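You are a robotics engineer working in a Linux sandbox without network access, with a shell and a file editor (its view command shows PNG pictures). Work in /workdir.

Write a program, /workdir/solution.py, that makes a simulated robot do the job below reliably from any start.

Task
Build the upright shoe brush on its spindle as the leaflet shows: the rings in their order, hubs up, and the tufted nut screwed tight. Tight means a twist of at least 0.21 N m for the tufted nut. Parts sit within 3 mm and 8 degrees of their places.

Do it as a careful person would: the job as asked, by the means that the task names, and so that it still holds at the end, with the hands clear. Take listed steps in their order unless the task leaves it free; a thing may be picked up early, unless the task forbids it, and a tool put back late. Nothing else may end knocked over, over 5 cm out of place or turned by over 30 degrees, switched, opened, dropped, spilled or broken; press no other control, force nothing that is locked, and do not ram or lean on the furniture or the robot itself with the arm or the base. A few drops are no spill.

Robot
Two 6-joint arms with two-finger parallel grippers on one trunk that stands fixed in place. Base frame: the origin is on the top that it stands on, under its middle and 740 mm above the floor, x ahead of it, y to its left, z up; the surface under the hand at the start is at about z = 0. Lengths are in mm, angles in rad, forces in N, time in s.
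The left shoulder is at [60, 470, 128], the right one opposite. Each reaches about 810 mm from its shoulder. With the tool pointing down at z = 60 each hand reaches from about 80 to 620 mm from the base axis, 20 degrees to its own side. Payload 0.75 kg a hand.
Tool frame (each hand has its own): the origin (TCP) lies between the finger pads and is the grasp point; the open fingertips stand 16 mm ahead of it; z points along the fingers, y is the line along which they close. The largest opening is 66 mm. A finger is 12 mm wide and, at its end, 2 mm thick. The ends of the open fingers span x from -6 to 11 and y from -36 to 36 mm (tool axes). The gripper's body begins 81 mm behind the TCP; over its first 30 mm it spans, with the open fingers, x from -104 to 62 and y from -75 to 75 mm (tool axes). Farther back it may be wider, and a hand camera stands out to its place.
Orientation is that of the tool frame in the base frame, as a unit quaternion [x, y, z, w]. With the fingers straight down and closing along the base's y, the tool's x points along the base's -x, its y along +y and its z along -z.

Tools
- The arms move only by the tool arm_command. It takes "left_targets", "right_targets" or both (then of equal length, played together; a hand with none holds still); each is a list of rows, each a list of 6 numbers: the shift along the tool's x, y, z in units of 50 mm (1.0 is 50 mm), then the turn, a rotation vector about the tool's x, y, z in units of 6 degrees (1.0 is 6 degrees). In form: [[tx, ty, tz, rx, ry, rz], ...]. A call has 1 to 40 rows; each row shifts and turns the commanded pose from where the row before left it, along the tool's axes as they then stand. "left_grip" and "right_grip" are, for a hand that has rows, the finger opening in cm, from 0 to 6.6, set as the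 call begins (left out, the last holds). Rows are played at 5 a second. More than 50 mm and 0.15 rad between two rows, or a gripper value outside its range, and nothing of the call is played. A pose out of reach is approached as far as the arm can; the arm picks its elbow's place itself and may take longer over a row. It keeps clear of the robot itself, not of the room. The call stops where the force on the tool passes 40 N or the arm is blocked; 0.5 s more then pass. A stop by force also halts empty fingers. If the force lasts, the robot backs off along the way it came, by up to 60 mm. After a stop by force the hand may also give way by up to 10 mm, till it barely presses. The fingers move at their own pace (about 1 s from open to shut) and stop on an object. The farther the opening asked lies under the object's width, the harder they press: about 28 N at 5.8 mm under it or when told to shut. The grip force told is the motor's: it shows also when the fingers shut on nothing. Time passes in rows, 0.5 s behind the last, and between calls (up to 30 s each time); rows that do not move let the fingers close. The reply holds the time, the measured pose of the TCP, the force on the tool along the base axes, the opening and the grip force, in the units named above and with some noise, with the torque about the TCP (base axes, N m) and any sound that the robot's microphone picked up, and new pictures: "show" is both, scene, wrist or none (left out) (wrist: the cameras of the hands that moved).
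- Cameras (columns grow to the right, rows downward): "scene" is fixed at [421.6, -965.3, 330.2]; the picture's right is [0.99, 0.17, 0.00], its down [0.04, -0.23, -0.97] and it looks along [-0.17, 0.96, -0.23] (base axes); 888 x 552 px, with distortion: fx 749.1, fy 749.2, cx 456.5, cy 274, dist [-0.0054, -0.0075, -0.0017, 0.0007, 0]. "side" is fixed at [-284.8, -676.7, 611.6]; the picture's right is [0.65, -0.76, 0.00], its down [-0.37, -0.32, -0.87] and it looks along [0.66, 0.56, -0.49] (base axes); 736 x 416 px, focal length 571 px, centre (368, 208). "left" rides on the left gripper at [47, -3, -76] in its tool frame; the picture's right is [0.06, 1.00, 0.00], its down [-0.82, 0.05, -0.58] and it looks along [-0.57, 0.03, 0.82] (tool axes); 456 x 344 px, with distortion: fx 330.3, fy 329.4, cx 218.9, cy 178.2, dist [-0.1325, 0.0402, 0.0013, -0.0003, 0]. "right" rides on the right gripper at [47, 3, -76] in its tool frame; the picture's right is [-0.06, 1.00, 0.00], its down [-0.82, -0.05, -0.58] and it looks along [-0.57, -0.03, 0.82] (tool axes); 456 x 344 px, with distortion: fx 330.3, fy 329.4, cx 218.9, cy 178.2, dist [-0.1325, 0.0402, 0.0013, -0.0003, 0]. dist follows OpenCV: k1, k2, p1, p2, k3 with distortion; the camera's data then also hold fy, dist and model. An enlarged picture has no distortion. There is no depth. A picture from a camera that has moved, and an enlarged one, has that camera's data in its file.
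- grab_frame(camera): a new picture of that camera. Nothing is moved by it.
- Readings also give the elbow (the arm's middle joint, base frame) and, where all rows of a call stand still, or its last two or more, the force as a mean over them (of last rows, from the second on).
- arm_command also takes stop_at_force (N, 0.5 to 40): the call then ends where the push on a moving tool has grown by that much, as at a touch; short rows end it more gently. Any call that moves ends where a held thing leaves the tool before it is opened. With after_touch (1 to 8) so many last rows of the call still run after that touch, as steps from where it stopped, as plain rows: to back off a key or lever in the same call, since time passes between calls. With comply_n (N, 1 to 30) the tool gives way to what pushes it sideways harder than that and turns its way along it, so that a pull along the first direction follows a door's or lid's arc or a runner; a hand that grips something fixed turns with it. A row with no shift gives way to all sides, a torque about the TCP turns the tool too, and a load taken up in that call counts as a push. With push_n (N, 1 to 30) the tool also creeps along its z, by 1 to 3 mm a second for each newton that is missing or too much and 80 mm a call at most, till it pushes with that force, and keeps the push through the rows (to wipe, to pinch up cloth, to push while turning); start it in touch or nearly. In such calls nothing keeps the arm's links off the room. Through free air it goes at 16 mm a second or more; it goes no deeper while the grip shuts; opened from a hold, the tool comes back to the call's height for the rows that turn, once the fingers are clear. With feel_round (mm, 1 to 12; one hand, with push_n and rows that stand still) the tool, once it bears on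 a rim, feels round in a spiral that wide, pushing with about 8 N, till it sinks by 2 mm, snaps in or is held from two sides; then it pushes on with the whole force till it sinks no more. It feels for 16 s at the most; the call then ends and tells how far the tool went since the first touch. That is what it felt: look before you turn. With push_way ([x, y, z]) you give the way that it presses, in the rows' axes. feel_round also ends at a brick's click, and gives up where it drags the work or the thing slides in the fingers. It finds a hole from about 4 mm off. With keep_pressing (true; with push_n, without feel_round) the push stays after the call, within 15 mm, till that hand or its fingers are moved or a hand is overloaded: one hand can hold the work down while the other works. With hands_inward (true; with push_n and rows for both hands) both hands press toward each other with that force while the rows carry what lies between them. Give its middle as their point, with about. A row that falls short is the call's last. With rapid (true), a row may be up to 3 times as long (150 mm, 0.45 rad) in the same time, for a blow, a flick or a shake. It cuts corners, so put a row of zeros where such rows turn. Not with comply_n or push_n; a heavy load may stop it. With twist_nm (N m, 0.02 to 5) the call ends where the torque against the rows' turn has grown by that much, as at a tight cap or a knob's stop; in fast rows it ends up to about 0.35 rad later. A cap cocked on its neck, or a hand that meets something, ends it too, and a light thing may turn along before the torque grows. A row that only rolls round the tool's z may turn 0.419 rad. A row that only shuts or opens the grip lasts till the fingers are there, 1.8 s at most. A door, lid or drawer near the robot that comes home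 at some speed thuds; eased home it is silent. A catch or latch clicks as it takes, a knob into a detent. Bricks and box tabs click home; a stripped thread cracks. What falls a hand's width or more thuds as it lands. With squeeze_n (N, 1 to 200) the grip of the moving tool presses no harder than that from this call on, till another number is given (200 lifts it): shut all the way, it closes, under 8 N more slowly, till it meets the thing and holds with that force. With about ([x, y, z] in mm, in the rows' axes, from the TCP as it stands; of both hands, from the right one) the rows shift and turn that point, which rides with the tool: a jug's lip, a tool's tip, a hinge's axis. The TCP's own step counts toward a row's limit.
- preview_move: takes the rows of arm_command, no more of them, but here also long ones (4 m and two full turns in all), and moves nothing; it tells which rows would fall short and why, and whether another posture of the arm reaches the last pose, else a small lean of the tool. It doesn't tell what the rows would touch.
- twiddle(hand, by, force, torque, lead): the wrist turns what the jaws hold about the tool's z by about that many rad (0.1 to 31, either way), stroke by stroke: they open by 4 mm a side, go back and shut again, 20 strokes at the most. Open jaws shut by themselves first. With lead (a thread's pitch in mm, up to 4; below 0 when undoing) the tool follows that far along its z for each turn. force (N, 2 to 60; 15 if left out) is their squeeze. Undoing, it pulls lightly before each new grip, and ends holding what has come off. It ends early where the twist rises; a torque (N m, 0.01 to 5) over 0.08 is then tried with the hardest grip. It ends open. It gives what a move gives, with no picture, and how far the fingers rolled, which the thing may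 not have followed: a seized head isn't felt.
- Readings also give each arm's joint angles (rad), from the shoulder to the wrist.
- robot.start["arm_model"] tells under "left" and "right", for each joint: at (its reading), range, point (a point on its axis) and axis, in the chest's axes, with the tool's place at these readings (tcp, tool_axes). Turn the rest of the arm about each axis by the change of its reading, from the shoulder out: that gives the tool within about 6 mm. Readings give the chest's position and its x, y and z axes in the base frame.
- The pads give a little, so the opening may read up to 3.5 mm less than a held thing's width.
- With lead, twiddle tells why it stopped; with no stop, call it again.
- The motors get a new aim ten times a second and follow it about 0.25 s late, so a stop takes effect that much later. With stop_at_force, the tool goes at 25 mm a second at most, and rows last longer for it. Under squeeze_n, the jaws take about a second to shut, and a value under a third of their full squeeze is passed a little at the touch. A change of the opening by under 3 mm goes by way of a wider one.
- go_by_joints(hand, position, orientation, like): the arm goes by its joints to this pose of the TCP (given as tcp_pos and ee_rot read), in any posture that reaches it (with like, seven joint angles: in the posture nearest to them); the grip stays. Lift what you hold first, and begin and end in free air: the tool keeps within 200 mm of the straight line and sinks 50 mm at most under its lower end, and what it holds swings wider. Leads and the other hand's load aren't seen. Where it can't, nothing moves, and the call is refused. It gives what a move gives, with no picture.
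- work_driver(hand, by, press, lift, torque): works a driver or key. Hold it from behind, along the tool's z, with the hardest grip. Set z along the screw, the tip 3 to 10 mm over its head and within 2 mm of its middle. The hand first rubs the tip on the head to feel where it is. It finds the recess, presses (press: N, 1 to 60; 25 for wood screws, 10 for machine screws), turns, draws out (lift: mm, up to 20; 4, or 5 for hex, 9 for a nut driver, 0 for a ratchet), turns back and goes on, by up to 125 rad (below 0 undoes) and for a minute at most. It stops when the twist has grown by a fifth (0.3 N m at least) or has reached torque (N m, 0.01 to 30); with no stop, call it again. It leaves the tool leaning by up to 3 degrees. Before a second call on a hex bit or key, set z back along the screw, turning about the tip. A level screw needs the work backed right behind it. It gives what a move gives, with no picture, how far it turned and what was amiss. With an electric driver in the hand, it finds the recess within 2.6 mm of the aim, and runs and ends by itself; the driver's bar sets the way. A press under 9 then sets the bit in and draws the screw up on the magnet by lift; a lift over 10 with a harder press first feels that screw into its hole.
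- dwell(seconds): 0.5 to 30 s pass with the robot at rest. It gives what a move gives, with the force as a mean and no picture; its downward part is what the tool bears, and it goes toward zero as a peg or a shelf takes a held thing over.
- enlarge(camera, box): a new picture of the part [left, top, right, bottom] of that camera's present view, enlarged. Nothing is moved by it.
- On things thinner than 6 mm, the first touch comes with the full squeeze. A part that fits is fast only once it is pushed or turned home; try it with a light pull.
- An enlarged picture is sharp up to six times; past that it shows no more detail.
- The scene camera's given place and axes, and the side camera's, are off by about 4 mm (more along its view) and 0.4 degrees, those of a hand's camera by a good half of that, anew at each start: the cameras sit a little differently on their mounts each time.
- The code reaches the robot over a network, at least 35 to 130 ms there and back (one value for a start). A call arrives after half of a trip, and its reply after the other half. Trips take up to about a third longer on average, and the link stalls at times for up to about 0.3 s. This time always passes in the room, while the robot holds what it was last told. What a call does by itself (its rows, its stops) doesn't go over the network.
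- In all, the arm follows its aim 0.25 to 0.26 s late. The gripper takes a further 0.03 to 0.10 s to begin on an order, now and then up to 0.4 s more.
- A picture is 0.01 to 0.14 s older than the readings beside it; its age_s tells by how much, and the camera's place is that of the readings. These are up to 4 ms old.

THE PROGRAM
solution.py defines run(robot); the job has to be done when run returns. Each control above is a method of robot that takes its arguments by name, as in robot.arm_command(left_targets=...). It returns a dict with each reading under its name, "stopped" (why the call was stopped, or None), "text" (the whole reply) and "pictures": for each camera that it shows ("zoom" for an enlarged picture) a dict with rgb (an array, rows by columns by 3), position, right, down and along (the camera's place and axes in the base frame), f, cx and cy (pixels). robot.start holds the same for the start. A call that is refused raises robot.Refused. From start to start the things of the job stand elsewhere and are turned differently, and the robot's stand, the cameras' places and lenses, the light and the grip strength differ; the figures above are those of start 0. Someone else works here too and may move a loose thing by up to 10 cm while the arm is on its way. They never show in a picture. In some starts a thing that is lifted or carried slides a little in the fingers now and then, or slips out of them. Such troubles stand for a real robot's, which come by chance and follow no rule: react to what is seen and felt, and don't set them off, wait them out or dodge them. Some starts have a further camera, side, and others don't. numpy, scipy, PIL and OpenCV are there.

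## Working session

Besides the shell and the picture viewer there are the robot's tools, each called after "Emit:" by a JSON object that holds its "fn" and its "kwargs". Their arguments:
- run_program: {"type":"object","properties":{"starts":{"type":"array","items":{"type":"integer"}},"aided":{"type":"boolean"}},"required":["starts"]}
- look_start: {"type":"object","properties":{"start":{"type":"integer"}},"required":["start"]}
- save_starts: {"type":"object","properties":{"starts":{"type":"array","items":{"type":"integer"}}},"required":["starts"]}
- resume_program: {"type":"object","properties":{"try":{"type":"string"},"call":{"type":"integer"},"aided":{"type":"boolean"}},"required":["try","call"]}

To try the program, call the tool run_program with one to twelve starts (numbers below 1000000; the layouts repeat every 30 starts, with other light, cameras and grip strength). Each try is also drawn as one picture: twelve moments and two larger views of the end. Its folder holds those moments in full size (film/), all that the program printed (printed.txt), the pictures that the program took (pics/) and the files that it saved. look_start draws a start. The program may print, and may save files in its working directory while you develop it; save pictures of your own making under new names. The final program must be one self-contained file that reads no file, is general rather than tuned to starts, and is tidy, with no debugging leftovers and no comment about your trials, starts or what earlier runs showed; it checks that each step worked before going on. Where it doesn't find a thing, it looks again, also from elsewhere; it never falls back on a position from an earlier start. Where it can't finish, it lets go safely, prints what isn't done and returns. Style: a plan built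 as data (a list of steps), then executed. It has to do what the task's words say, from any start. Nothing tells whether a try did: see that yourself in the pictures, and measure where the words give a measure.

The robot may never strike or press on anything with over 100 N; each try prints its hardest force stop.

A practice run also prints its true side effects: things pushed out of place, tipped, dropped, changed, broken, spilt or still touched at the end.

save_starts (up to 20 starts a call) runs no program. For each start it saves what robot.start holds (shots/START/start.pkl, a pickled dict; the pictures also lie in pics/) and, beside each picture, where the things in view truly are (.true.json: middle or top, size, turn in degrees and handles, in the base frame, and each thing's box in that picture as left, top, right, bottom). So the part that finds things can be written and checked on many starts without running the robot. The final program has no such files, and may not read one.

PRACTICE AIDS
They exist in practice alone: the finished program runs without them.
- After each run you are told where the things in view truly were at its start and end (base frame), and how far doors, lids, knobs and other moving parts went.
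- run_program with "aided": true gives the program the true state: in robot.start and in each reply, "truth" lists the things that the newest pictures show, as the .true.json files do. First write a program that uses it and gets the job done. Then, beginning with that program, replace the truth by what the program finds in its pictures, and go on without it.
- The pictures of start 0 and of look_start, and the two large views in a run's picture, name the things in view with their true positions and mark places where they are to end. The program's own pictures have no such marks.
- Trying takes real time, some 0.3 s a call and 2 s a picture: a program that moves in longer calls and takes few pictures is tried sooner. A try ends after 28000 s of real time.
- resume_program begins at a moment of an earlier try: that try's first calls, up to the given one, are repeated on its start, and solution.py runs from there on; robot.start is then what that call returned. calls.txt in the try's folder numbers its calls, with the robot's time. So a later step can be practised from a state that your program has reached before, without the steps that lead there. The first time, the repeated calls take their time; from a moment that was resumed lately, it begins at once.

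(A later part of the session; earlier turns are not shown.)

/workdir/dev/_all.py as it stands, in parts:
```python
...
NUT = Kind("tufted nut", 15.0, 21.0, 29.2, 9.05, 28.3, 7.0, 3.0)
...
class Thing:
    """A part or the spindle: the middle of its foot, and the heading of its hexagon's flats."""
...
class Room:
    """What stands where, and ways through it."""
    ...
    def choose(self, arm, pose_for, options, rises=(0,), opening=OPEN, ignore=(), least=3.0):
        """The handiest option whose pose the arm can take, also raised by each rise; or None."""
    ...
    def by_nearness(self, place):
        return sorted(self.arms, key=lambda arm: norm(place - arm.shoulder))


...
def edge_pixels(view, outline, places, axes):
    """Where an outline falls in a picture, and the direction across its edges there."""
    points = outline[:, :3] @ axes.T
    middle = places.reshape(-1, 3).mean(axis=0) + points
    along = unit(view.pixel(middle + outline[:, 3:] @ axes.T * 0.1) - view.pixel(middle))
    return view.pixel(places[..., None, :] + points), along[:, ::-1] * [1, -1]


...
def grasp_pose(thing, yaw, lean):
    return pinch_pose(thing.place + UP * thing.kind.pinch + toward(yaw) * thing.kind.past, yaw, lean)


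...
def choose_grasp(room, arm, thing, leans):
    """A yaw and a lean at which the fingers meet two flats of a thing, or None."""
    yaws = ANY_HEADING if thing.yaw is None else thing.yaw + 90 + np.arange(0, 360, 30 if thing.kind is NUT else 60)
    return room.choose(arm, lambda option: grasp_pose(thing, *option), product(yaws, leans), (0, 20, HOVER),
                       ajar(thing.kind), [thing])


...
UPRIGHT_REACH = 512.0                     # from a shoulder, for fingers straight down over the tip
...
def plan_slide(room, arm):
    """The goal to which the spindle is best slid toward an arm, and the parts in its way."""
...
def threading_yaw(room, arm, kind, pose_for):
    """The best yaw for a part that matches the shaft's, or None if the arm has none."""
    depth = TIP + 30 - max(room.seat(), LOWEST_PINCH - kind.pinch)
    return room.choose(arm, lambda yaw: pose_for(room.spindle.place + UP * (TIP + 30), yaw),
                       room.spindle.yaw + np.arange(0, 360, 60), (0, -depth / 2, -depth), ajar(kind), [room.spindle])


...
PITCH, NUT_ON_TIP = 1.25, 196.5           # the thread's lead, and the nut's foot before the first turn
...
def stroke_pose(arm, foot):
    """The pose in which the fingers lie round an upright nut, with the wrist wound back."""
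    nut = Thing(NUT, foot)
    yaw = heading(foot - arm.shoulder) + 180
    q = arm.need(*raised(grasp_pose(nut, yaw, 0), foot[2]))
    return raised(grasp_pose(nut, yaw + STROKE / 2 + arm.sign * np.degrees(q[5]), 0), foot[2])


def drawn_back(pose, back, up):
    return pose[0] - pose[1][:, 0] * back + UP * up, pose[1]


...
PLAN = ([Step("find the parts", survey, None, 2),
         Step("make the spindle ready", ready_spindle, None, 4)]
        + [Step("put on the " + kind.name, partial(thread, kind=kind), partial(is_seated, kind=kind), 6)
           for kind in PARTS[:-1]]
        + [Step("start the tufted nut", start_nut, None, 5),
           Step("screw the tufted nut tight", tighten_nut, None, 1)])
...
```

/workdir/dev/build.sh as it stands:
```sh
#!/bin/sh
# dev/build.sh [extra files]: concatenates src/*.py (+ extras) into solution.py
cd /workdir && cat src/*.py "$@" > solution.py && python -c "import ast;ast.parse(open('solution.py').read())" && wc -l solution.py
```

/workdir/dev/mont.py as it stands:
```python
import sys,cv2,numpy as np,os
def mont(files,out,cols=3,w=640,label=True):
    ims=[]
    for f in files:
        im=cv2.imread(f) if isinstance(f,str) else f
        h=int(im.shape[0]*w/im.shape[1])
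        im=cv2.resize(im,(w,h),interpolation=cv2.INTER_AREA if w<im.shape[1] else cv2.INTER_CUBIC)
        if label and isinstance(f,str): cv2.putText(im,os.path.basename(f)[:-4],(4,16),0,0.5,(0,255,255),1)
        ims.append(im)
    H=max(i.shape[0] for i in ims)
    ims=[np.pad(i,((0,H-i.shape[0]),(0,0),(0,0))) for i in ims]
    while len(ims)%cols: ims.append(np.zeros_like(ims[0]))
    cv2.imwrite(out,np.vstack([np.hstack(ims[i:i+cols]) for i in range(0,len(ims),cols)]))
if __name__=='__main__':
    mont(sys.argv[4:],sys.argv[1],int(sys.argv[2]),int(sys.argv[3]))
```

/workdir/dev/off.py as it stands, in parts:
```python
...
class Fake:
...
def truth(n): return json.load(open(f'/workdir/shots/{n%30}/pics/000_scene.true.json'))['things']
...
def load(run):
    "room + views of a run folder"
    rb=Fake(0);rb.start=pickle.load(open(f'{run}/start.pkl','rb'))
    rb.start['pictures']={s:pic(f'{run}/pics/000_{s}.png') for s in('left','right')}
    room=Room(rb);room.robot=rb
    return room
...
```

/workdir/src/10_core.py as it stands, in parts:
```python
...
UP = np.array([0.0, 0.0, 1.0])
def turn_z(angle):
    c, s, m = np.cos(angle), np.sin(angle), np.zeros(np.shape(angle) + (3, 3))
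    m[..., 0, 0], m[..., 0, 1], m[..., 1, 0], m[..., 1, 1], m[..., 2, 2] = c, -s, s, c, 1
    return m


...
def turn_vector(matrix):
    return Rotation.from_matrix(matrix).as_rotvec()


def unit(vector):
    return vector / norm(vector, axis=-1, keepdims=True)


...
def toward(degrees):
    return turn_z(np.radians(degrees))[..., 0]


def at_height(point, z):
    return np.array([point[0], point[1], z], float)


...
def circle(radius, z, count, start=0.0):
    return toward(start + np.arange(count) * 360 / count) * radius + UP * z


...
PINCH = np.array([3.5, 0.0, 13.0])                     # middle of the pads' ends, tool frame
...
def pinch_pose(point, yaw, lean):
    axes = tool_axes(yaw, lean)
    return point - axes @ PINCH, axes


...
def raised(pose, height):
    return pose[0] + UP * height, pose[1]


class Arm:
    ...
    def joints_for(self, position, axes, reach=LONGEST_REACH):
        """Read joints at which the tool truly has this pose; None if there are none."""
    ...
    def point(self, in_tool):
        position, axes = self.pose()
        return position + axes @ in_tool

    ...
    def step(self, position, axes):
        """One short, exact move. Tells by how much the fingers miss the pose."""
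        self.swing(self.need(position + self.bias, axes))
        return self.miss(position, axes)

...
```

```bash
cd /workdir/dev && cat > t_plan.py <<'E'
from off import *
import time
def true_room(n):
    T=truth(n);room=Room(Fake(n))
    for k,t in zip(K,T):
        th=Thing(k,np.array(t['centre']));th.yaw=t['yaw']+(15 if k is NUT else 0);room.things.append(th)
    room.spindle=room.things[0];L=T[10];room.walls=np.array([L['centre'][0]+155,600]);a=L['yaw']+90
    room.leaflet=at_height(L['centre']+turn_z(np.radians(a))@[-96,210,0],0),a
    return room
if __name__=='__main__':
  lean=float(sys.argv[1])
  for n in range(30):
    room=true_room(n);sp=room.spindle;arm=room.by_nearness(sp.place)[0];out=[n,arm.side[0]];t0=time.time()
    if norm((sp.place-arm.shoulder)[:2])>UPRIGHT_REACH:
        goal,bl=plan_slide(room,arm);out+=['slide',round(norm(goal-sp.place)),[b.kind.name for b in bl]]
        way=unit(goal-sp.place);yaws=sorted(sp.yaw+90+np.arange(0,360,60),key=lambda y:abs(toward(y)@way))
        out.append([room.choose(arm,lambda yaw:grasp_pose(sp,yaw,48),yaws[:c],(0,80,170),44,[sp],12) is not None for c in(2,4,6)].index(True))
        sp.place=goal
    pose=stroke_pose(arm,sp.place+UP*NUT_ON_TIP)
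    out.append(''.join('N' if arm.joints_for(*p) is None else '.' for p in(drawn_back(pose,70,35),drawn_back(pose,24,14),raised(pose,9))))
    for th in room.things[1:]:
        k=th.kind
        arms=[a for a in room.by_nearness(sp.place) if threading_yaw(room,a,k,lambda foot,yaw:pinch_pose(foot+UP*(k.pinch+12),yaw+90,lean)) is not None] if k is not NUT else [arm]
        d=[a for a in room.by_nearness(th.place) if a in arms and choose_grasp(room,a,th,[lean if k is not NUT else 0])]
        h=[a for a in room.arms if choose_grasp(room,a,th,(28,0,40))]
        out.append('%d%s'%(len(arms),d[0].side[0] if d else 'H' if h else 'XXX'))
        room.things.remove(th);room.stack.append(k)
    print(*out,round(time.time()-t0,1))
E
python t_plan.py 28; python t_plan.py 39
```

```text
0 l slide 25 [] 0 ... 1H 1H 1l 1l 1l 1H 1l 1l 1H 0.1
1 l ... 1l 1H 1l 1l 1H 1H 1l 1l 1H 0.1
2 r ... 2r 2r 2l 2l 2r 2r 2l 2l 1H 0.1
3 r ... 2r 2r 2l 2l 2r 2l 2r 2l 1H 0.2
4 l ... 1H 1l 1l 1l 1l 1H 1l 1l 1l 0.1
5 l ... 2r 2r 2r 2l 2r 2r 2l 2l 1l 0.2
6 l slide 56 [] 0 ... 1H 1l 1l 1l 1l 1H 1l 1l 1l 0.1
7 l slide 83 [] 1 ... 1l 1l 1l 1l 1l 1H 1l 1l 1l 0.1
8 l ... 1H 1H 1l 1l 1l 1H 1l 1l 1H 0.1
9 r ... 2r 2l 2l 2l 2l 2r 2l 2l 1r 0.2
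10 l slide 39 [] 0 ... 1l 1H 1l 1l 1l 1l 1l 1H 1l 0.1
11 l ... 1l 1H 1l 1l 1H 1l 1l 1H 1l 0.1
12 r ... 1r 1r 1H 1H 1r 1r 1r 1H 1r 0.2
13 l ... 2l 2r 2l 2l 2r 2r 2l 2l 1l 0.2
14 r slide 28 [] 0 ... 2r 2r 2l 2l 2l 2r 2l 2l 1r 0.2
15 l ... 1l 1H 1l 1l 1l 1l 1l 1l 1H 0.1
16 l ... 2l 2r 2l 2l 2r 2r 2l 2l 1l 0.2
17 l ... 2r 1l 1l 1l 1l 1l 1l 2r 1H 0.1
18 r slide 33 [] 1 ... 2r 2r 2l 2l 2r 2r 2l 2l 1H 0.1
19 l slide 66 [] 1 ... 1l 1H 1l 1l 1l 1H 1l 1l 1l 0.2
20 l ... 1l 1l 1l 1l 1l 1H 1l 1l 1l 0.2
21 r ... 1r 1r 1r 1H 1H 1r 1H 1r 1r 0.1
22 l ... 1l 1l 1l 1l 1H 1l 1l 1l 1l 0.1
23 l ... 2r 2r 2l 2l 2r 2r 2l 2l 1l 0.2
24 l slide 68 [] 0 ... 1l 1H 1l 1l 1l 1l 1l 1l 1H 0.2
25 r ... 2l 2r 2l 2l 2l 2r 2l 2l 1H 0.2
26 l ... 1H 1H 1l 1l 1l 1l 1l 1l 1H 0.1
27 r ... 1r 1r 1H 1H 1r 1r 1r 1H 1H 0.1
28 l ... 1l 1H 1l 1l 1l 1H 1l 1l 1H 0.1
29 l slide 10 [] 0 ... 2l 2r 2r 2l 2l 2r 2l 2l 1l 0.2
0 l slide 25 [] 0 ... 1l 1H 1l 1l 1l 1H 1l 1l 1H 0.2
1 l ... 2r 1H 1l 1l 1H 1H 1l 2l 1H 0.2
2 r ... 2r 2r 2l 2l 2r 2r 2l 2l 1H 0.2
3 r ... 2r 2r 2l 2l 2r 2l 2r 2l 1H 0.2
4 l ... 2r 2r 2l 2l 2l 2r 2l 2l 1l 0.2
5 l ... 2r 2r 2r 2l 2r 2r 2l 2l 1l 0.2
6 l slide 56 [] 0 ... 2r 1l 1l 1l 1l 1H 1l 2l 1l 0.1
7 l slide 83 [] 1 ... 1l 1l 1l 1l 1l 1H 1l 1l 1l 0.1
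8 l ... 1l 1H 1l 1l 1l 1H 1l 1l 1H 0.1
9 r ... 2r 2l 2l 2l 2l 2r 2l 2l 1r 0.2
10 l slide 39 [] 0 ... 1l 1H 1l 1l 1l 1l 1l 1H 1l 0.2
11 l ... 1l 1H 1l 1l 1H 1l 1l 1H 1l 0.1
12 r ... 2r 2r 2l 2l 2r 2r 2l 2l 1r 0.2
13 l ... 2l 2r 2l 2l 2r 2r 2l 2l 1l 0.2
14 r slide 28 [] 0 ... 2r 2r 2l 2l 2l 2r 2l 2l 1r 0.2
15 l ... 1l 1H 1l 1l 1l 1l 1l 1l 1H 0.1
16 l ... 2l 2r 2l 2l 2r 2r 2l 2l 1l 0.2
17 l ... 2r 2r 2l 2l 2r 2l 2l 2r 1H 0.2
18 r slide 33 [] 1 ... 2r 2r 2l 2l 2r 2r 2l 2l 1H 0.1
19 l slide 66 [] 1 ... 2l 2r 2l 2l 2r 2r 2l 2l 1l 0.2
20 l ... 1l 1H 1l 1l 1l 1l 1l 1l 1l 0.1
21 r ... 2r 2r 2l 2l 2r 2r 2l 2r 1r 0.1
22 l ... 1l 1l 1l 1l 1H 1l 1l 1l 1l 0.1
23 l ... 2r 2r 2l 2l 2r 2r 2l 2l 1l 0.2
24 l slide 68 [] 0 ... 1l 1H 1l 1l 1l 1l 1l 1l 1H 0.1
25 r ... 2l 2r 2l 2l 2l 2r 2l 2l 1H 0.2
26 l ... 1H 1H 1l 1l 1l 1l 1l 1l 1H 0.1
27 r ... 2l 2r 2l 2l 2l 2r 2l 2l 1H 0.1
28 l ... 1l 1H 1l 1l 1l 1H 1l 1l 1H 0.1
29 l slide 10 [] 0 ... 2l 2r 2r 2l 2l 2r 2l 2l 1l 0.2
```

```bash
cd /workdir && cat > dev/trace.py <<'E'


# ======== development tracing (not part of the final program)
import pickle, os, time, sys, traceback
np.set_printoptions(precision=1, suppress=True, linewidth=220)
_T = dict(t=0, calls=0, truth=None, f=None, depth=0, pic=0, room=None)
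def _fmt(x):
    if isinstance(x, (float, np.floating)): return '%.2f' % x
    if isinstance(x, Thing): return '<%s %s>' % (x.kind.name, x.place[:2])
    if isinstance(x, Kind): return x.name
    if isinstance(x, Arm): return x.side
    if isinstance(x, np.ndarray): return '' if x.size > 8 else np.array2string(x, precision=2 if np.abs(x).max() < 1 else 1)
    if isinstance(x, (tuple, list)): return '(' + ' '.join(map(_fmt, x)) + ')'
    if isinstance(x, (Room, View)): return ''
    return str(x)
def trace(*a):
    print('%6.1f #%d %s%s' % (_T['t'], _T['calls'], '  ' * _T['depth'], ' '.join(map(_fmt, a))), file=_T['f'], flush=True)
class _Spy:
    def __init__(s, r): s.r, s.start, s.Refused = r, r.start, r.Refused
    def __getattr__(s, name):
        def call(**k):
            try: r = getattr(s.r, name)(**k)
            except s.Refused as e:
                trace('!REFUSED', name, str(e)[:150]); raise
            _T['calls'] += 1
            if 'time_s' in r:
                _T['t'] = r['time_s']; _T['r'] = r
                ex = [l for l in r['text'].split('\n') if l and not l.startswith(('left_', 'right_', 'chest', 'time_s', 'left joints', 'right joints'))]
                if ex: trace('!TXT', ' | '.join(ex)[:300])
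                if r.get('truth') and len(r['truth']) == 11:
                    new = [(tuple(int(x) for x in t['centre']), int(t['yaw']), int(t['tilt'])) for t in r['truth']]
                    old = _T['truth']; _T['truth'] = new
                    if old: _T['moved'] = ' '.join('%d:%s' % (i, str(n).replace(' ', '')) for i, (n, o) in enumerate(zip(new, old)) if n != o)
                    if old and _T['moved']: trace('    truth', _T['moved'])
            return r
        return call
def _wrap(name):
    fn = globals()[name]
    def w(*a, **k):
        trace('>' + name, *a, *k.values()); _T['depth'] += 1
        try: return fn(*a, **k)
        except Setback as e:
            if not hasattr(e, 'told'): e.told = 1; trace('!SETBACK', e)
            raise
        finally: _T['depth'] -= 1
    globals()[name] = w
for _n in TRACED if 'TRACED' in globals() else 'look_over inspect_part pick put_down move_part view_from_aside view_from_above slide_spindle take_nut let_go'.split(): _wrap(_n)
_fit = fit_outline
def fit_outline(view, outline, place, axes, shifts, yaws, slack):
    fit = _fit(view, outline, place, axes, shifts, yaws, slack)
    fr = sys._getframe(1)
    while fr.f_code.co_name.startswith('<'): fr = fr.f_back
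    who = fr.f_code.co_name
    if who not in ('sharpen_spot', 'find_eye'):
        if not hasattr(view, 'img'):
            _T['pic'] += 1; view.img, view.name = view.rgb[:, :, ::-1].copy(), 'f%03d_%s_%d.jpg' % (_T['pic'], who, _T['calls'])
        for p in edge_pixels(view, outline, fit.place, fit.axes)[0]:
            if np.abs(p).max() < 2000: cv2.circle(view.img, (int(p[0] * 16), int(p[1] * 16)), 12, (0, 255, 255), -1, cv2.LINE_AA, 4)
        cv2.imwrite(view.name, view.img)
        trace('fit', who, view.name[:4], 'sup', fit.support, 'd', fit.place - place, 'turn', np.degrees(turn_vector(fit.axes @ axes.T)), 'at', fit.place)
        _FITS.append(dict(who=who, call=_T['calls'], side=view.arm.side, errors=view.arm.errors.copy(), eye=view.arm.eye, outline=outline, place=place, axes=axes, fit=tuple(fit), truth=_T['truth'], kind=view.arm.load and view.arm.load.kind.name))
    return fit
_FITS = []
def _wraparm(name):
    fn = getattr(Arm, name)
    def w(self, *a, **k):
        r = fn(self, *a, **k)
        if name in ('step', 'glide'): trace(name, self.point(PINCH), 'miss', r, 'F', np.array(_T['r'][self.side + '_wrist_force']), 'w', self.opening)
        else: trace(name, *a, 'w', self.opening, 'N', _T['r'][self.side + '_grip_force'], 'tw', self.twist, self.point(PINCH))
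        return r
    setattr(Arm, name, w)
for _n in ('step', 'glide', 'grip', 'roll'): _wraparm(_n)
_carry = carry_out
def carry_out(room, step):
    trace('=====', step.name, len(room.things)); _T['room'] = room
    _snapshot(room, step)
    return _carry(room, step)
def _snapshot(room, step):
    class P(pickle.Pickler):
        def persistent_id(s, o):
            if isinstance(o, _Spy): return ('robot',)
            if isinstance(o, Kind): return ('kind', o.name)
            if isinstance(o, type) and o in (Room, Arm, Thing, Sighting): return ('cls', o.__name__)
    with open('state_%d.pkl' % _T['calls'], 'wb') as f: P(f).dump((room, [s is step for s in PLAN].index(True)))
_run = run
def run(robot):
    _T['f'] = open('trace.txt', 'w'); t0 = time.time()
    pickle.dump({k: v for k, v in robot.start.items() if k != 'pictures'}, open('start.pkl', 'wb'))
    try: _run(_Spy(robot))
    except Exception: trace('!CRASH', traceback.format_exc()); print('CRASH', traceback.format_exc()[-300:])
    pickle.dump(_FITS, open('fits.pkl', 'wb'))
    trace('END real', time.time() - t0, 'cpu', time.process_time(), str(_T['truth']))
E
dev/build.sh dev/trace.py
```

```text
1479 solution.py
```

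Emit:
{"fn": "run_program", "kwargs": {"starts": [2,4,6,13], "aided": true}}

```text
start 2: the program ran to its end; ended at 707 s after 563 calls; force stops 0; side effects: none; picture: runs/023_start2/film.png
truly, at the start (base frame, mm): brush spindle middle [241.0, -3.0, 100.0], turned -144.0 degrees; drive collar middle [217.0, -337.0, 7.0], turned -12.0 degrees; stiff brush ring middle [6.0, -128.0, 12.0], turned 34.0 degrees; fibre brush ring middle [403.0, 68.0, 12.0], turned -119.0 degrees; stiff brush ring middle [251.0, 174.0, 12.0], turned 101.0 degrees; soft brush ring middle [108.0, -112.0, 12.0], turned 14.0 degrees; fibre brush ring middle [296.0, -214.0, 12.0], turned -157.0 degrees; soft brush ring middle [150.0, 328.0, 12.0], turned -144.0 degrees; clamp washer middle [332.0, 248.0, 6.0], turned -155.0 degrees; tufted nut middle [413.0, 209.0, 16.0], turned -101.0 degrees; leaflet middle [492.0, -249.0, 133.0], turned -101.0 degrees
truly, at the end (base frame, mm): brush spindle middle [247.0, -5.0, 100.0], turned -147.0 degrees; drive collar middle [247.0, -4.0, 33.0], turned -86.0 degrees; stiff brush ring middle [246.0, -5.0, 97.0], turned -26.0 degrees; fibre brush ring middle [247.0, -4.0, 143.0], turned -146.0 degrees; stiff brush ring middle [247.0, -4.0, 51.0], turned -87.0 degrees; soft brush ring middle [247.0, -4.0, 120.0], turned -26.0 degrees; fibre brush ring middle [246.0, -4.0, 74.0], turned -29.0 degrees; soft brush ring middle [247.0, -5.0, 166.0], turned 35.0 degrees; clamp washer middle [247.0, -5.0, 183.0], turned -23.0 degrees; tufted nut middle [139.0, 119.0, 16.0], turned -180.0 degrees; leaflet middle [492.0, -249.0, 133.0], turned -101.0 degrees
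put on the drive collar: it does not show in its place
put on the clamp washer: the left hand cannot reach [238.   5. 191.]
put on the clamp washer: the clamp washer does not go onto the hexagon
put on the clamp washer: the clamp washer slipped out of the fingers
start the tufted nut: the tufted nut cannot be brought to the spindle
start the tufted nut: the tufted nut cannot be brought to the spindle
start the tufted nut: the tufted nut cannot be brought to the spindle
start the tufted nut: the tufted nut is not turned as it was seen
start the tufted nut: the tufted nut cannot be brought to the spindle
not done: start the tufted nut; screw the tufted nut tight

start 4: the program ran to its end; ended at 721 s after 587 calls; force stops 0; side effects: none; picture: runs/023_start4/film.png
truly, at the start (base frame, mm): brush spindle middle [310.0, 53.0, 100.0], turned -84.0 degrees; drive collar middle [217.0, -266.0, 7.0], turned -95.0 degrees; stiff brush ring middle [280.0, -76.0, 12.0], turned -112.0 degrees; fibre brush ring middle [276.0, 259.0, 12.0], turned 2.0 degrees; stiff brush ring middle [151.0, 296.0, 12.0], turned -175.0 degrees; soft brush ring middle [143.0, 41.0, 12.0], turned 30.0 degrees; fibre brush ring middle [307.0, -236.0, 12.0], turned 178.0 degrees; soft brush ring middle [448.0, 316.0, 12.0], turned -42.0 degrees; clamp washer middle [346.0, 220.0, 6.0], turned -58.0 degrees; tufted nut middle [416.0, 79.0, 16.0], turned -108.0 degrees; leaflet middle [539.0, -209.0, 133.0], turned -99.0 degrees
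truly, at the end (base frame, mm): brush spindle middle [302.0, 51.0, 100.0], turned -91.0 degrees; drive collar middle [303.0, 51.0, 33.0], turned -31.0 degrees; stiff brush ring middle [302.0, 51.0, 51.0], turned -92.0 degrees; fibre brush ring middle [302.0, 51.0, 74.0], turned -151.0 degrees; stiff brush ring middle [302.0, 51.0, 97.0], turned 88.0 degrees; soft brush ring middle [302.0, 51.0, 120.0], turned -94.0 degrees; fibre brush ring middle [302.0, 51.0, 143.0], turned -154.0 degrees; soft brush ring middle [302.0, 51.0, 166.0], turned 144.0 degrees; clamp washer middle [157.0, 139.0, 6.0], turned -120.0 degrees; tufted nut middle [416.0, 79.0, 16.0], turned -108.0 degrees; leaflet middle [539.0, -209.0, 133.0], turned -99.0 degrees
put on the drive collar: the drive collar cannot be brought to the spindle
put on the drive collar: the drive collar is not where it was seen
put on the clamp washer: the clamp washer does not go onto the hexagon
put on the clamp washer: the clamp washer does not go onto the hexagon
put on the clamp washer: the clamp washer does not go onto the hexagon
put on the clamp washer: the clamp washer does not go onto the hexagon
put on the clamp washer: the clamp washer does not go onto the hexagon
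put on the clamp washer: the clamp washer does not go onto the hexagon
not done: put on the clamp washer; start the tufted nut; screw the tufted nut tight

start 6: the program ran to its end; ended at 1188 s after 765 calls; force stops 0; side effects: none; picture: runs/023_start6/film.png
truly, at the start (base frame, mm): brush spindle middle [364.0, 2.0, 100.0], turned -86.0 degrees; drive collar middle [260.0, -171.0, 7.0], turned -35.0 degrees; stiff brush ring middle [335.0, -114.0, 12.0], turned -178.0 degrees; fibre brush ring middle [357.0, 199.0, 12.0], turned 167.0 degrees; stiff brush ring middle [580.0, 193.0, 12.0], turned -127.0 degrees; soft brush ring middle [514.0, 34.0, 12.0], turned 105.0 degrees; fibre brush ring middle [334.0, -262.0, 12.0], turned 0.0 degrees; soft brush ring middle [404.0, 369.0, 12.0], turned -142.0 degrees; clamp washer middle [264.0, 127.0, 6.0], turned -55.0 degrees; tufted nut middle [232.0, -2.0, 16.0], turned 166.0 degrees; leaflet middle [581.0, -259.0, 133.0], turned -101.0 degrees
truly, at the end (base frame, mm): brush spindle middle [322.0, 51.0, 100.0], turned -95.0 degrees; drive collar middle [322.0, 51.0, 33.0], turned 24.0 degrees; stiff brush ring middle [322.0, 51.0, 51.0], turned -155.0 degrees; fibre brush ring middle [322.0, 52.0, 74.0], turned -95.0 degrees; stiff brush ring middle [321.0, 51.0, 97.0], turned 146.0 degrees; soft brush ring middle [322.0, 51.0, 166.0], turned 83.0 degrees; fibre brush ring middle [322.0, 51.0, 143.0], turned 86.0 degrees; soft brush ring middle [322.0, 51.0, 120.0], turned -94.0 degrees; clamp washer middle [181.0, 144.0, 6.0], turned 150.0 degrees; tufted nut middle [232.0, -2.0, 16.0], turned 166.0 degrees; leaflet middle [581.0, -259.0, 133.0], turned -101.0 degrees
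put on the fibre ring: it does not show in its place
put on the fibre ring: no fibre ring was found on the table
put on the fibre ring: no fibre ring was found on the table
put on the clamp washer: the clamp washer does not go onto the hexagon
put on the clamp washer: the clamp washer does not go onto the hexagon
put on the clamp washer: the clamp washer does not go onto the hexagon
put on the clamp washer: the clamp washer does not go onto the hexagon
put on the clamp washer: the clamp washer does not go onto the hexagon
put on the clamp washer: the clamp washer does not go onto the hexagon
not done: put on the clamp washer; start the tufted nut; screw the tufted nut tight

start 13: the program ran to its end; ended at 643 s after 469 calls; force stops 0; side effects: none; picture: runs/023_start13/film.png
truly, at the start (base frame, mm): brush spindle middle [272.0, 55.0, 100.0], turned -97.0 degrees; drive collar middle [350.0, 194.0, 7.0], turned -169.0 degrees; stiff brush ring middle [169.0, -116.0, 12.0], turned -155.0 degrees; fibre brush ring middle [435.0, 112.0, 12.0], turned 142.0 degrees; stiff brush ring middle [453.0, 317.0, 12.0], turned 112.0 degrees; soft brush ring middle [252.0, -70.0, 12.0], turned -80.0 degrees; fibre brush ring middle [62.0, -137.0, 12.0], turned -136.0 degrees; soft brush ring middle [153.0, 90.0, 12.0], turned 99.0 degrees; clamp washer middle [136.0, 280.0, 6.0], turned -107.0 degrees; tufted nut middle [236.0, 170.0, 16.0], turned -54.0 degrees; leaflet middle [482.0, -188.0, 133.0], turned -99.0 degrees
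truly, at the end (base frame, mm): brush spindle middle [266.0, 56.0, 100.0], turned -103.0 degrees; drive collar middle [267.0, 55.0, 33.0], turned -103.0 degrees; stiff brush ring middle [266.0, 56.0, 97.0], turned 72.0 degrees; fibre brush ring middle [266.0, 56.0, 143.0], turned 138.0 degrees; stiff brush ring middle [266.0, 56.0, 51.0], turned -43.0 degrees; soft brush ring middle [267.0, 56.0, 120.0], turned 137.0 degrees; fibre brush ring middle [266.0, 56.0, 74.0], turned 77.0 degrees; soft brush ring middle [266.0, 55.0, 166.0], turned -164.0 degrees; clamp washer middle [206.0, -102.0, 6.0], turned 75.0 degrees; tufted nut middle [236.0, 170.0, 16.0], turned -54.0 degrees; leaflet middle [482.0, -188.0, 133.0], turned -99.0 degrees
put on the stiff ring: the stiff ring is not where it was seen
put on the clamp washer: the clamp washer slipped out of the fingers
put on the clamp washer: the clamp washer does not go onto the hexagon
put on the clamp washer: the clamp washer does not go onto the hexagon
put on the clamp washer: the right hand cannot reach [253.  50. 191.]
put on the clamp washer: the right hand cannot reach [253.  51. 193.]
put on the clamp washer: the right hand cannot reach [253.  51. 192.]
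not done: put on the clamp washer; start the tufted nut; screw the tufted nut tight
```

```bash
cd /workdir && sed -n 1,125p runs/023_start2/trace.txt | cut -c1-175; tail -qn1 runs/023_*/trace.txt | cut -c1-60
```

```text
   0.0 #0 ===== find the parts 0
  38.1 #30 ===== make the spindle ready 10
  38.1 #30 >view_from_aside  right
  48.9 #33   fit view_from_aside f001 sup 0.78 d [-0.01  0.48  0.  ] turn [-0.    0.   -0.49] at [241.9  -2.8   0. ]
  48.9 #33   fit view_from_aside f001 sup 0.90 d [ 0.84 -0.42  0.  ] turn [ 0.   -0.   -0.01] at [242.8  -3.2   0. ]
  48.9 #33 >view_from_above  right
  50.6 #35   fit view_from_above f002 sup 0.75 d [-0.2 -1.2  0. ] turn [ -0.    0.  -24.4] at [242.6  -4.4   0. ]
  50.6 #35 ===== put on the drive collar 10
  50.6 #35 >inspect_part  right <drive collar [ 214.7 -337.7]> (225 28.00)
  56.2 #37   fit inspect_part f003 sup 0.99 d [-0.84  0.25 -0.02] turn [  0.    0.  -12.5] at [ 213.8 -337.5   -0. ]
  56.2 #37 >pick  right <drive collar [ 214.3 -337.3]> (197.52 28.00)
  56.2 #37   >inspect_part  right <drive collar [ 214.3 -337.3]> (197.52 28.00)
  58.0 #39     fit inspect_part f004 sup 0.99 d [ 0.16 -0.02 -0.38] turn [  0.    0.  -12.3] at [ 214.5 -337.3   -0.4]
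  60.0 #41   step [ 213.6 -337.6   20. ] miss [-0.82 -0.33 -0.46] F [1.2 0.2 3.6] w 56.10
  61.6 #43   step [ 214.3 -337.1   20.9] miss [-0.16  0.24  0.39] F [0.9 0.6 3.9] w 56.10
  62.4 #44   step [ 214.3 -337.     8.8] miss [-0.17  0.32  0.31] F [1.3 0.8 3.5] w 56.10
  63.6 #45   grip 0 w 36.00 N 21.30 tw -0.12 [ 213.3 -336.5    8. ]
  65.2 #46       truth 1:((218,-337,54),-12,0)
  65.2 #46   glide [ 214.7 -336.9   54.8] miss [0.3 0.5 1.3] F [-0.7 -0.8 -5.8] w 36.00
  65.2 #47   fit look_at_load f005 sup 0.85 d [-0.   -0.12 -0.53] turn [ 0.   -0.   -0.63] at [ 215.2 -337.1   46.3]
  69.1 #48     truth 1:((241,-2,236),-83,0)
  69.9 #49     truth 1:((247,-5,223),-84,1)
  70.7 #50     truth 1:((241,-3,225),-83,0)
  70.7 #50 step [241.3  -2.7 226.2] miss [-0.3  0.3 -1.3] F [ 8.7 12.9  3.2] w 36.00
  70.7 #51 fit look_at_load f006 sup 0.85 d [ 0.06 -0.12 -0.03] turn [-0.   -0.    0.34] at [241.7  -2.9 217.8]
  70.7 #51 fit find_tip f006 sup 0.65 d [0.27 0.31 0.  ] turn [-0.   -0.   -0.03] at [242.2  -3.4   0. ]
  71.8 #52     truth 1:((248,-5,213),-85,1)
  72.6 #53     truth 1:((241,-2,213),-84,0)
  72.6 #53 step [241.4  -2.1 214.3] miss [-0.5  0.5 -1.2] F [ 7.4 12.5  2.5] w 36.00
  73.4 #54     truth 1:((248,-6,214),-85,1)
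  74.2 #55     truth 1:((242,-2,214),-84,0)
  74.2 #55 step [242.1  -2.3 215.1] miss [ 0.28  0.28 -0.45] F [ 7.6 12.4  3.2] w 36.00
  75.0 #56     truth 1:((241,-3,197),-84,0)
  75.0 #56 step [241.   -2.4 198.4] miss [-0.8   0.15  0.92] F [ 7.3 12.4  2.8] w 36.00
  75.9 #57     truth 1:((241,-3,181),-84,1)
  75.9 #57 step [240.9  -2.9 182.5] miss [-0.9 -0.3  3.5] F [0.3 1.3 2.7] w 36.00
  76.7 #58     truth 1:((241,-3,163),-84,0)
  76.7 #58 step [241.   -2.6 164.1] miss [-0.8 -0.   1.1] F [ 0.9 -0.4  4.1] w 36.00
  77.5 #59     truth 1:((241,-3,147),-84,0)
  77.5 #59 step [240.6  -2.7 147.8] miss [-1.2 -0.2  0.8] F [-0.1  0.   3.5] w 36.00
  78.3 #60     truth 1:((241,-3,131),-84,0)
  78.3 #60 step [240.2  -2.9 132.6] miss [-1.6 -0.3  1.5] F [1.  0.6 3.3] w 36.00
  79.2 #61     truth 1:((241,-3,115),-84,0)
  79.2 #61 step [240.7  -2.6 116.5] miss [-1.1  0.   1.5] F [0.4 0.7 3.1] w 36.00
  81.0 #62 !TXT heard: thud
  81.0 #62     truth 1:((241,-3,33),-84,0)
  81.0 #62 grip 55.50 w 55.10 N 0.10 tw 0.01 [240.6  -2.7 116.2]
  83.2 #63 glide [241.5  -4.  233.1] miss [-0.3 -1.5  2.1] F [-4.7 -7.7 -5.6] w 55.10
  83.2 #63 >view_from_aside  right
  85.4 #65   fit view_from_aside f007 sup 0.54 d [-0.2  3.  -0. ] turn [ 0.   -0.    0.05] at [241.7  -0.7  -0. ]
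  85.4 #65   fit view_from_aside f007 sup 0.76 d [ 0.2 -2.9 -0. ] turn [-0.   -0.    0.01] at [241.9  -3.6  -0. ]
  85.4 #65 fit is_seated f007 sup 0.84 d [-0.5 -1.3 -3. ] turn [ 0.   -0.   -0.25] at [241.3  -2.6  23. ]
  85.4 #65 seat drive collar 0.84 -7.90
  85.4 #65 >let_go 
  85.4 #65 >view_from_aside  right
  86.5 #67   fit view_from_aside f008 sup 0.66 d [-1.1  0.1 -0. ] turn [-0.    0.    0.14] at [240.9  -3.6  -0. ]
  86.5 #67   fit view_from_aside f008 sup 0.81 d [ 1.1 -0.1 -0. ] turn [-0.    0.    0.03] at [242.   -3.7  -0. ]
  86.5 #67 fit is_seated f008 sup 0.85 d [-0.2 -0.3  2. ] turn [-0.    0.    0.25] at [240.9  -3.9  28. ]
  86.5 #67 seat drive collar 0.85 0.90
  86.5 #67 >view_from_above  right
  88.2 #69   fit view_from_above f009 sup 0.90 d [-0.09 -0.15  0.  ] turn [ -0.    0.  -24.5] at [241.9  -3.9   0. ]
  88.2 #69 ===== put on the stiff ring 9
  88.2 #69 >inspect_part  left <stiff ring [252.5 173.8]> (120 28.00)
  93.8 #72   fit inspect_part f010 sup 0.90 d [0.3 1.8 0.3] turn [ -0.    0.  -18.6] at [252.7 175.5   0.3]
  93.8 #72 >pick  left <stiff ring [252.8 174.3]> (131.45 28.00)
  93.8 #72   >inspect_part  left <stiff ring [252.8 174.3]> (131.45 28.00)
  95.2 #74     fit inspect_part f011 sup 0.93 d [-0.29 -0.02  0.28] turn [ -0.  -0. -19.] at [252.5 174.3   0.3]
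  97.1 #76   step [252.5 174.3  33.1] miss [-0.1  0.1  1.1] F [ 0.1 -1.5  3.7] w 41.10
  98.0 #77   step [252.  174.1  20.8] miss [-0.49 -0.12  0.78] F [ 1.3 -1.6  4. ] w 41.10
  99.2 #78       truth 4:((251,175,12),101,0)
  99.2 #78   grip 0 w 21.80 N 20.70 tw 0.11 [251.7 174.3  20.9]
 100.8 #79       truth 4:((251,174,55),101,0)
 100.8 #79   glide [251.7 174.5  64.3] miss [-0.81  0.24 -0.69] F [-0.3  0.3 -6.3] w 21.80
 100.8 #80   fit look_at_load f012 sup 0.70 d [ 0.36  0.08 -0.05] turn [-0.   -0.    0.71] at [252.3 174.3  44. ]
 107.4 #81     truth 4:((241,-4,239),-85,0)
 108.2 #82     truth 4:((245,-4,228),-85,1)
 109.0 #83     truth 4:((242,-5,229),-85,0)
 109.0 #83 step [242.5  -4.7 239.4] miss [-0.01 -0.96 -0.49] F [  4.9 -12.    3.7] w 21.80
 109.0 #84 fit look_at_load f013 sup 0.72 d [-0.    0.08  0.02] turn [ 0.  0. -1.] at [241.9  -4.3 218.7]
 109.0 #84 fit find_tip f013 sup 0.96 d [-0.52  0.49  0.  ] turn [-0.  -0.  -0.1] at [241.3  -2.9   0. ]
 110.0 #85     truth 4:((242,-3,223),-84,0)
 110.8 #86     truth 4:((241,-4,218),-84,0)
 110.8 #86 step [242.2  -3.8 228.4] miss [ 0.2  -0.43  0.45] F [1.6 0.3 4.4] w 21.80
 111.7 #87     truth 4:((241,-3,199),-84,0)
 111.7 #87 step [241.9  -3.6 209.4] miss [-0.06 -0.32 -0.56] F [ 2.1 -1.1  3.9] w 21.80
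 112.6 #88     truth 4:((241,-4,181),-84,0)
 112.6 #88 step [241.7  -3.9 191.7] miss [-0.33 -0.62  0.25] F [ 1.9 -0.9  5.5] w 21.80
 113.5 #89     truth 4:((241,-3,167),-84,1)
 113.5 #89 step [241.4  -3.5 176.9] miss [-0.62 -0.19  0.61] F [ 0.9 -0.4  4.3] w 21.80
 114.3 #90     truth 4:((241,-3,152),-84,1)
 114.3 #90 step [241.4  -3.6 162. ] miss [-0.59 -0.25  0.77] F [ 0.4 -1.5  4.2] w 21.80
 115.2 #91     truth 4:((241,-3,136),-84,1)
 115.2 #91 step [241.3  -3.7 146.8] miss [-0.75 -0.39  0.73] F [ 0.9 -1.2  4.8] w 21.80
 116.0 #92     truth 4:((241,-3,121),-84,1)
 116.0 #92 step [241.7  -3.7 131.2] miss [-0.26 -0.36  0.15] F [ 0.4 -1.   3.9] w 21.80
 116.8 #93     truth 4:((241,-3,106),-84,1)
 116.8 #93 step [241.6  -3.5 116.3] miss [-0.37 -0.23  0.39] F [ 0.3 -0.9  4.3] w 21.80
 117.8 #94     truth 4:((242,-3,52),-84,0)
 117.8 #94 grip 40.60 w 40.50 N 0.00 tw -0.05 [241.8  -4.1 115.8]
 120.0 #95 glide [241.1  -3.7 232.1] miss [-0.92 -0.4   0.2 ] F [-0.2  1.8 -5.1] w 40.50
 120.0 #95 >view_from_aside  right
 125.2 #98   fit view_from_aside f014 sup 0.60 d [-1.2  0.4 -0. ] turn [-0.    0.    0.39] at [240.7  -2.9  -0. ]
 125.2 #98   fit view_from_aside f014 sup 0.84 d [ 1.2 -0.2 -0. ] turn [-0.    0.    0.02] at [241.8  -3.2  -0. ]
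 125.2 #98 fit is_seated f014 sup 0.72 d [ 0.3  0.1 -1. ] turn [-0.  0.  0.] at [241.4  -2.9  39. ]
 125.2 #98 seat stiff ring 0.72 -0.30
 125.2 #98 >view_from_above  right
 127.0 #100   fit view_from_above f015 sup 0.88 d [ 0.18 -0.02  0.  ] turn [ -0.    0.  -24.5] at [242.   -3.2   0. ]
 127.0 #100 ===== put on the fibre ring 8
 127.0 #100 >inspect_part  right <fibre ring [ 294.6 -214.5]> (225 28.00)
 132.6 #102   fit inspect_part f016 sup 0.97 d [-0.35  0.47 -0.74] turn [ 0.  -0.  22.4] at [ 294.2 -214.1   -0.7]
 132.6 #102 >pick  right <fibre ring [ 294.3 -214.3]> (232.40 28.00)
 132.6 #102   >inspect_part  right <fibre ring [ 294.3 -214.3]> (232.40 28.00)
 133.8 #104     fit inspect_part f017 sup 0.95 d [ 0.05 -0.03 -0.41] turn [ 0.   0.  22.8] at [ 294.4 -214.4   -0.4]
 135.7 #106   step [ 294.3 -215.1   32.2] miss [-0.08 -0.64  0.19] F [1.5 0.1 3.6] w 41.10
 136.6 #107   step [ 294.3 -214.5   20.7] miss [-0.03 -0.11  0.7 ] F [1.8 0.8 2.9] w 41.10
 137.8 #108   grip 0 w 21.80 N 21.10 tw 0.07 [ 294.  -214.6   20.1]
 139.3 #109       truth 6:((296,-214,57),-157,0)
 139.3 #109   glide [ 294.1 -214.7   65.3] miss [-0.29 -0.24  0.34] F [-0.6  0.2 -6.3] w 21.80
 139.3 #110   fit look_at_load f018 sup 0.74 d [ 0.76  0.35 -0.65] turn [-0.   0.  -1.5] at [ 295.2 -214.8   44.9]
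 144.5 #111     truth 6:((241,-3,240),-23,1)
 145.4 #112     truth 6:((245,-4,228),-23,1)
 146.2 #113     truth 6:((242,-3,229),-23,1)
 146.2 #113 step [243.2  -3.2 238.5] miss [ 0.1  0.7 -1.3] F [ 3.5 14.3  5.9] w 21.80
 146.2 #114 fit look_at_load f019 sup 0.73 d [-0.09  0.   -0.11] turn [ 0.   -0.   -0.19] at [242.8  -3.1 218.1]
 146.2 #114 fit find_tip f019 sup 0.94 d [-0.04  0.42  0.  ] turn [ 0.   -0.   -0.09] at [241.9  -3.2   0. ]
 642.6 #469 END real 1105.13 cpu 20.33 [((266, 56, 100), -10
 707.4 #563 END real 1055.86 cpu 23.40 [((247, -5, 100), -14
 721.4 #587 END real 1287.51 cpu 24.02 [((302, 51, 100), -91
1187.8 #765 END real 1875.48 cpu 40.64 [((322, 51, 100), -95
```

```bash
cd /workdir && grep -h "seat " runs/023_*/trace.txt | awk '{printf "%s %s %s | ", $4,$6,$7}'; echo; grep -h '!TXT\|!REF' runs/023_*/trace.txt | cut -c12-140 | sed 's/^ *//' | sort | uniq -c; grep -h "grip 0" runs/023_*/trace.txt | awk '{print $6, int($8+.5)}' | sort | uniq -c | tr '\n' ';'
```

```text
drive 0.85 -0.20 | stiff 0.12 5.80 | stiff 0.74 3.20 | fibre 0.66 -0.80 | stiff 0.75 2.60 | soft 0.73 1.20 | fibre 0.74 1.20 | soft 0.80 -0.60 | clamp 0.25 -2.00 | clamp 0.27 -1.00 | clamp 0.20 -1.10 | clamp 0.22 -0.90 | clamp 0.25 -1.50 | drive 0.84 -7.90 | drive 0.85 0.90 | stiff 0.72 -0.30 | fibre 0.71 -0.40 | stiff 0.65 -1.30 | soft 0.69 -0.20 | fibre 0.73 -0.60 | soft 0.81 -0.60 | clamp 0.24 -2.80 | clamp 0.51 -1.10 | drive 0.22 -6.20 | drive 0.22 -8.00 | drive 0.85 -0.20 | stiff 0.68 1.20 | fibre 0.68 -0.80 | stiff 0.72 1.20 | soft 0.72 -0.80 | fibre 0.68 1.10 | soft 0.75 -1.10 | clamp 0.18 -2.30 | clamp 0.20 -2.70 | clamp 0.20 -1.70 | clamp 0.23 -1.60 | clamp 0.18 -2.10 | drive 0.86 0.50 | stiff 0.67 1.00 | fibre 0.67 -0.70 | stiff 0.72 2.50 | soft 0.71 2.00 | fibre 0.59 -7.20 |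 fibre 0.59 -7.50 | fibre 0.65 -7.30 | fibre 0.69 1.00 | soft 0.82 -0.20 | clamp 0.23 -2.60 | clamp 0.30 -2.10 | clamp 0.17 -0.50 | clamp 0.26 -2.10 | clamp 0.23 -2.00 | 
      1 !TXT heard: thud
      1 !TXT stopped in row 6 (right hand): the held thing left the tool; the commanded pose is now the measured one
      1 11.90 29;      1 21.10 30;      1 21.30 32;      5 21.30 33;      1 21.40 21;      6 21.40 29;      1 21.60 20;      5 21.60 21;      1 21.60 22;      4 21.80 21;      1 21.80 22;      5 28.20 21;      7 28.60 21;      1 28.70 28;      1 28.90 21;      6 28.90 33;      5 29.00 29;      7 29.20 21;      1 35.90 33;      1 36.00 21;      2 36.00 29;      5 36.40 21;
```

```bash
cd /workdir && grep -B9 -A3 "slipped" runs/023_start2/trace.txt runs/023_start13/trace.txt -h | cut -c1-170; grep -h -B3 "seat.* -7\|seat stiff ring 0.12\|seat stiff ring 0.74" runs/023_*/trace.txt | cut -c1-150; grep -n "=====\|>move_part\|>put_down\|SETBACK\|>look_over" runs/023_start4/trace.txt | head -20 | cut -c1-140;  grep -n "=====\|>look_over" runs/023_start6/trace.txt | head -6
```

```text
 383.5 #316     truth 3:((243,1,143),-139,0) 5:((243,1,120),-20,0) 7:((243,1,166),41,0) 8:((243,1,184),-10,1)
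 383.5 #316 step [244.    0.7 186.2] miss [-0.5 -0.3  6.8] F [ -8.3 -11.   -0.5] w 29.20
 384.6 #317     truth 7:((243,1,166),40,0) 8:((243,1,184),-34,1)
 384.6 #317 step [243.9   1.1 186.2] miss [-0.8  0.3  6.8] F [ 8.2 10.5  3.7] w 29.90
 384.6 #317 >let_go 
 386.3 #318   !TXT stopped in row 6 (right hand): the held thing left the tool; the commanded pose is now the measured one
 386.3 #318       truth 0:((247,-5,100),-147,0) 1:((247,-4,33),-86,0) 2:((246,-5,97),-26,0) 3:((247,-4,143),-146,0) 4:((247,-4,51),-87,0) 5:((247,-4,120),-26,0) 6:((246,-
 386.3 #318   glide [245.4   0.6 218.4] miss [  1.5  -0.4 -25.6] F [2.6 3.4 3.4] w 0.00
 386.3 #318   >put_down  right 
 390.3 #320     !SETBACK the clamp washer slipped out of the fingers
 390.3 #320 >let_go 
 391.6 #321   grip 50 w 50.00 N 0.10 tw 0.01 [338.  141.7  56.6]
 392.6 #322   glide [337.  142.2  67.5] miss [-1.   0.5  2.5] F [-2.4 -4.8 -3.9] w 50.00
--
 372.5 #281   >inspect_part  left <clamp washer [125.8 282.9]> (103.86 28.00)
 373.8 #283     fit inspect_part f048 sup 0.95 d [ 0.2 -0.1 -1.2] turn [ 0.   0.  13.6] at [126.  282.8  -1.2]
 375.8 #285   step [126.2 284.   19.3] miss [ 0.2  1.3 -0.2] F [ 0.9 -0.8  4. ] w 48.90
 377.5 #287   step [125.8 282.2  18.9] miss [-0.13 -0.51 -0.6 ] F [ 1.8 -0.9  3.2] w 48.90
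 378.3 #288   step [125.7 282.6   7.6] miss [-0.28 -0.14  0.11] F [ 1.9 -1.1  3.7] w 48.90
 379.5 #289       truth 8:((135,281,6),-107,0)
 379.5 #289   grip 0 w 28.90 N 32.50 tw -0.02 [125.4 282.9   6.1]
 381.1 #290       truth 8:((137,276,6),-111,0)
 381.1 #290   glide [126.7 280.5  53.5] miss [ 0.8 -2.2  1. ] F [ 0.3  0.4 -5.4] w 0.00
 381.1 #290   !SETBACK the clamp washer slipped out of the fingers
 381.1 #290 >let_go 
 382.5 #291   grip 50 w 50.20 N 0.00 tw -0.02 [126.4 280.5  54.1]
 383.5 #292   glide [127.1 278.4  65.6] miss [ 0.7 -2.1  0.6] F [ 0.   0.1 -6.9] w 50.20
 104.7 #71   fit view_from_aside f010 sup 0.40 d [ 0.89  0.47 -0.  ] turn [0.   0.   0.08] at [264.1  57.6  -0. ]
 104.7 #71   fit view_from_aside f010 sup 0.99 d [-0.39 -0.16  0.  ] turn [-0.   -0.   -0.02] at [263.7  57.4  -0. ]
 104.7 #71 fit is_seated f010 sup 0.12 d [0.1 0.7 8. ] turn [-0.   -0.   -0.01] at [264.1  58.3  48. ]
 104.7 #71 seat stiff ring 0.12 5.80
--
 139.3 #100   fit view_from_aside f015 sup 0.42 d [-0.2  1.6  0. ] turn [-0.   -0.   -0.07] at [263.2  58.8   0. ]
 139.3 #100   fit view_from_aside f015 sup 0.99 d [ 0.3 -1.4  0. ] turn [-0.   -0.   -0.05] at [263.6  57.4   0. ]
 139.3 #100 fit is_seated f015 sup 0.74 d [-0.  -0.4  2. ] turn [-0.    0.    0.04] at [263.3  57.9  42. ]
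 139.3 #100 seat stiff ring 0.74 3.20
--
  85.4 #65   fit view_from_aside f007 sup 0.54 d [-0.2  3.  -0. ] turn [ 0.   -0.    0.05] at [241.7  -0.7  -0. ]
  85.4 #65   fit view_from_aside f007 sup 0.76 d [ 0.2 -2.9 -0. ] turn [-0.   -0.    0.01] at [241.9  -3.6  -0. ]
  85.4 #65 fit is_seated f007 sup 0.84 d [-0.5 -1.3 -3. ] turn [ 0.   -0.   -0.25] at [241.3  -2.6  23. ]
  85.4 #65 seat drive collar 0.84 -7.90
--
 487.1 #339   fit view_from_aside f045 sup 0.46 d [-1.4  2.4  0. ] turn [ 0.   -0.   -0.07] at [327.2  48.9   0. ]
 487.1 #339   fit view_from_aside f045 sup 0.99 d [ 1.4 -2.6  0. ] turn [-0.   -0.   -0.04] at [328.6  46.3   0. ]
 487.1 #339 fit is_seated f045 sup 0.59 d [ 0.2  0.7 -6. ] turn [-0.   -0.    0.05] at [328.5  47.6 126. ]
 487.1 #339 seat fibre ring 0.59 -7.20
--
 488.3 #341   fit view_from_aside f046 sup 0.41 d [-1.4  2.8  0. ] turn [ 0. -0. -0.] at [327.3  49.1   0. ]
 488.3 #341   fit view_from_aside f046 sup 0.99 d [ 1.3 -2.7  0. ] turn [-0.   -0.   -0.05] at [328.5  46.4   0. ]
 488.3 #341 fit is_seated f046 sup 0.59 d [ 0.3 -0.  -8. ] turn [-0.   -0.    0.05] at [328.6  46.9 124. ]
 488.3 #341 seat fibre ring 0.59 -7.50
--
 663.5 #429   fit view_from_aside f047 sup 0.46 d [-1.4  3.   0. ] turn [-0.   -0.   -0.02] at [327.2  49.4   0. ]
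 663.5 #429   fit view_from_aside f047 sup 0.99 d [ 1.4 -2.6  0. ] turn [-0.   -0.   -0.04] at [328.6  46.8   0. ]
 663.5 #429 fit is_seated f047 sup 0.65 d [ 0.2  0.8 -6. ] turn [ 0.   -0.    0.06] at [328.5  48.1 126. ]
 663.5 #429 seat fibre ring 0.65 -7.30
1:   0.0 #0 ===== find the parts 0
2:  38.5 #30 ===== make the spindle ready 10
8:  54.1 #35 ===== put on the drive collar 10
9:  54.1 #35 >move_part  <drive collar [ 221.1 -263.7]> left
10:  54.1 #35   >look_over  [180. -60.   0.]
24:  71.4 #50   >put_down  right 
33:  79.0 #56 >move_part  <drive collar [176.5 -61.5]> left
34:  79.0 #56   >look_over  [ 120. -140.    0.]
45:  90.7 #68   >put_down  right 
54:  97.1 #74 >move_part  <drive collar [180.6 -61.1]> left
55:  97.1 #74   >look_over  [ 120. -140.    0.]
66: 108.9 #86   >put_down  right 
82: 121.9 #96 >move_part  <drive collar [178.3 -60.7]> left
83: 121.9 #96   >look_over  [ 120. -140.    0.]
94: 134.9 #107   >put_down  right 
103: 141.3 #113 >move_part  <drive collar [178.3 -60.6]> left
104: 141.3 #113   >look_over  [ 120. -140.    0.]
109: 145.5 #117       !SETBACK the drive collar is not where it was seen
118: 152.3 #121 >look_over  [178.3 -60.6   0. ] (26)
167: 197.2 #159 ===== put on the stiff ring 9
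1:   0.0 #0 ===== find the parts 0
2:  40.3 #30 >look_over  [480.  40.   0.] (26)
3:  40.3 #30 >look_over  [500.   0.   0.] (26)
4:  40.3 #30 >look_over  [500. 200.   0.] (26)
5:  52.3 #33 >look_over  [320.   0.   0.] (26)
6:  54.7 #35 >look_over  [320. 200.   0.] (26)
```

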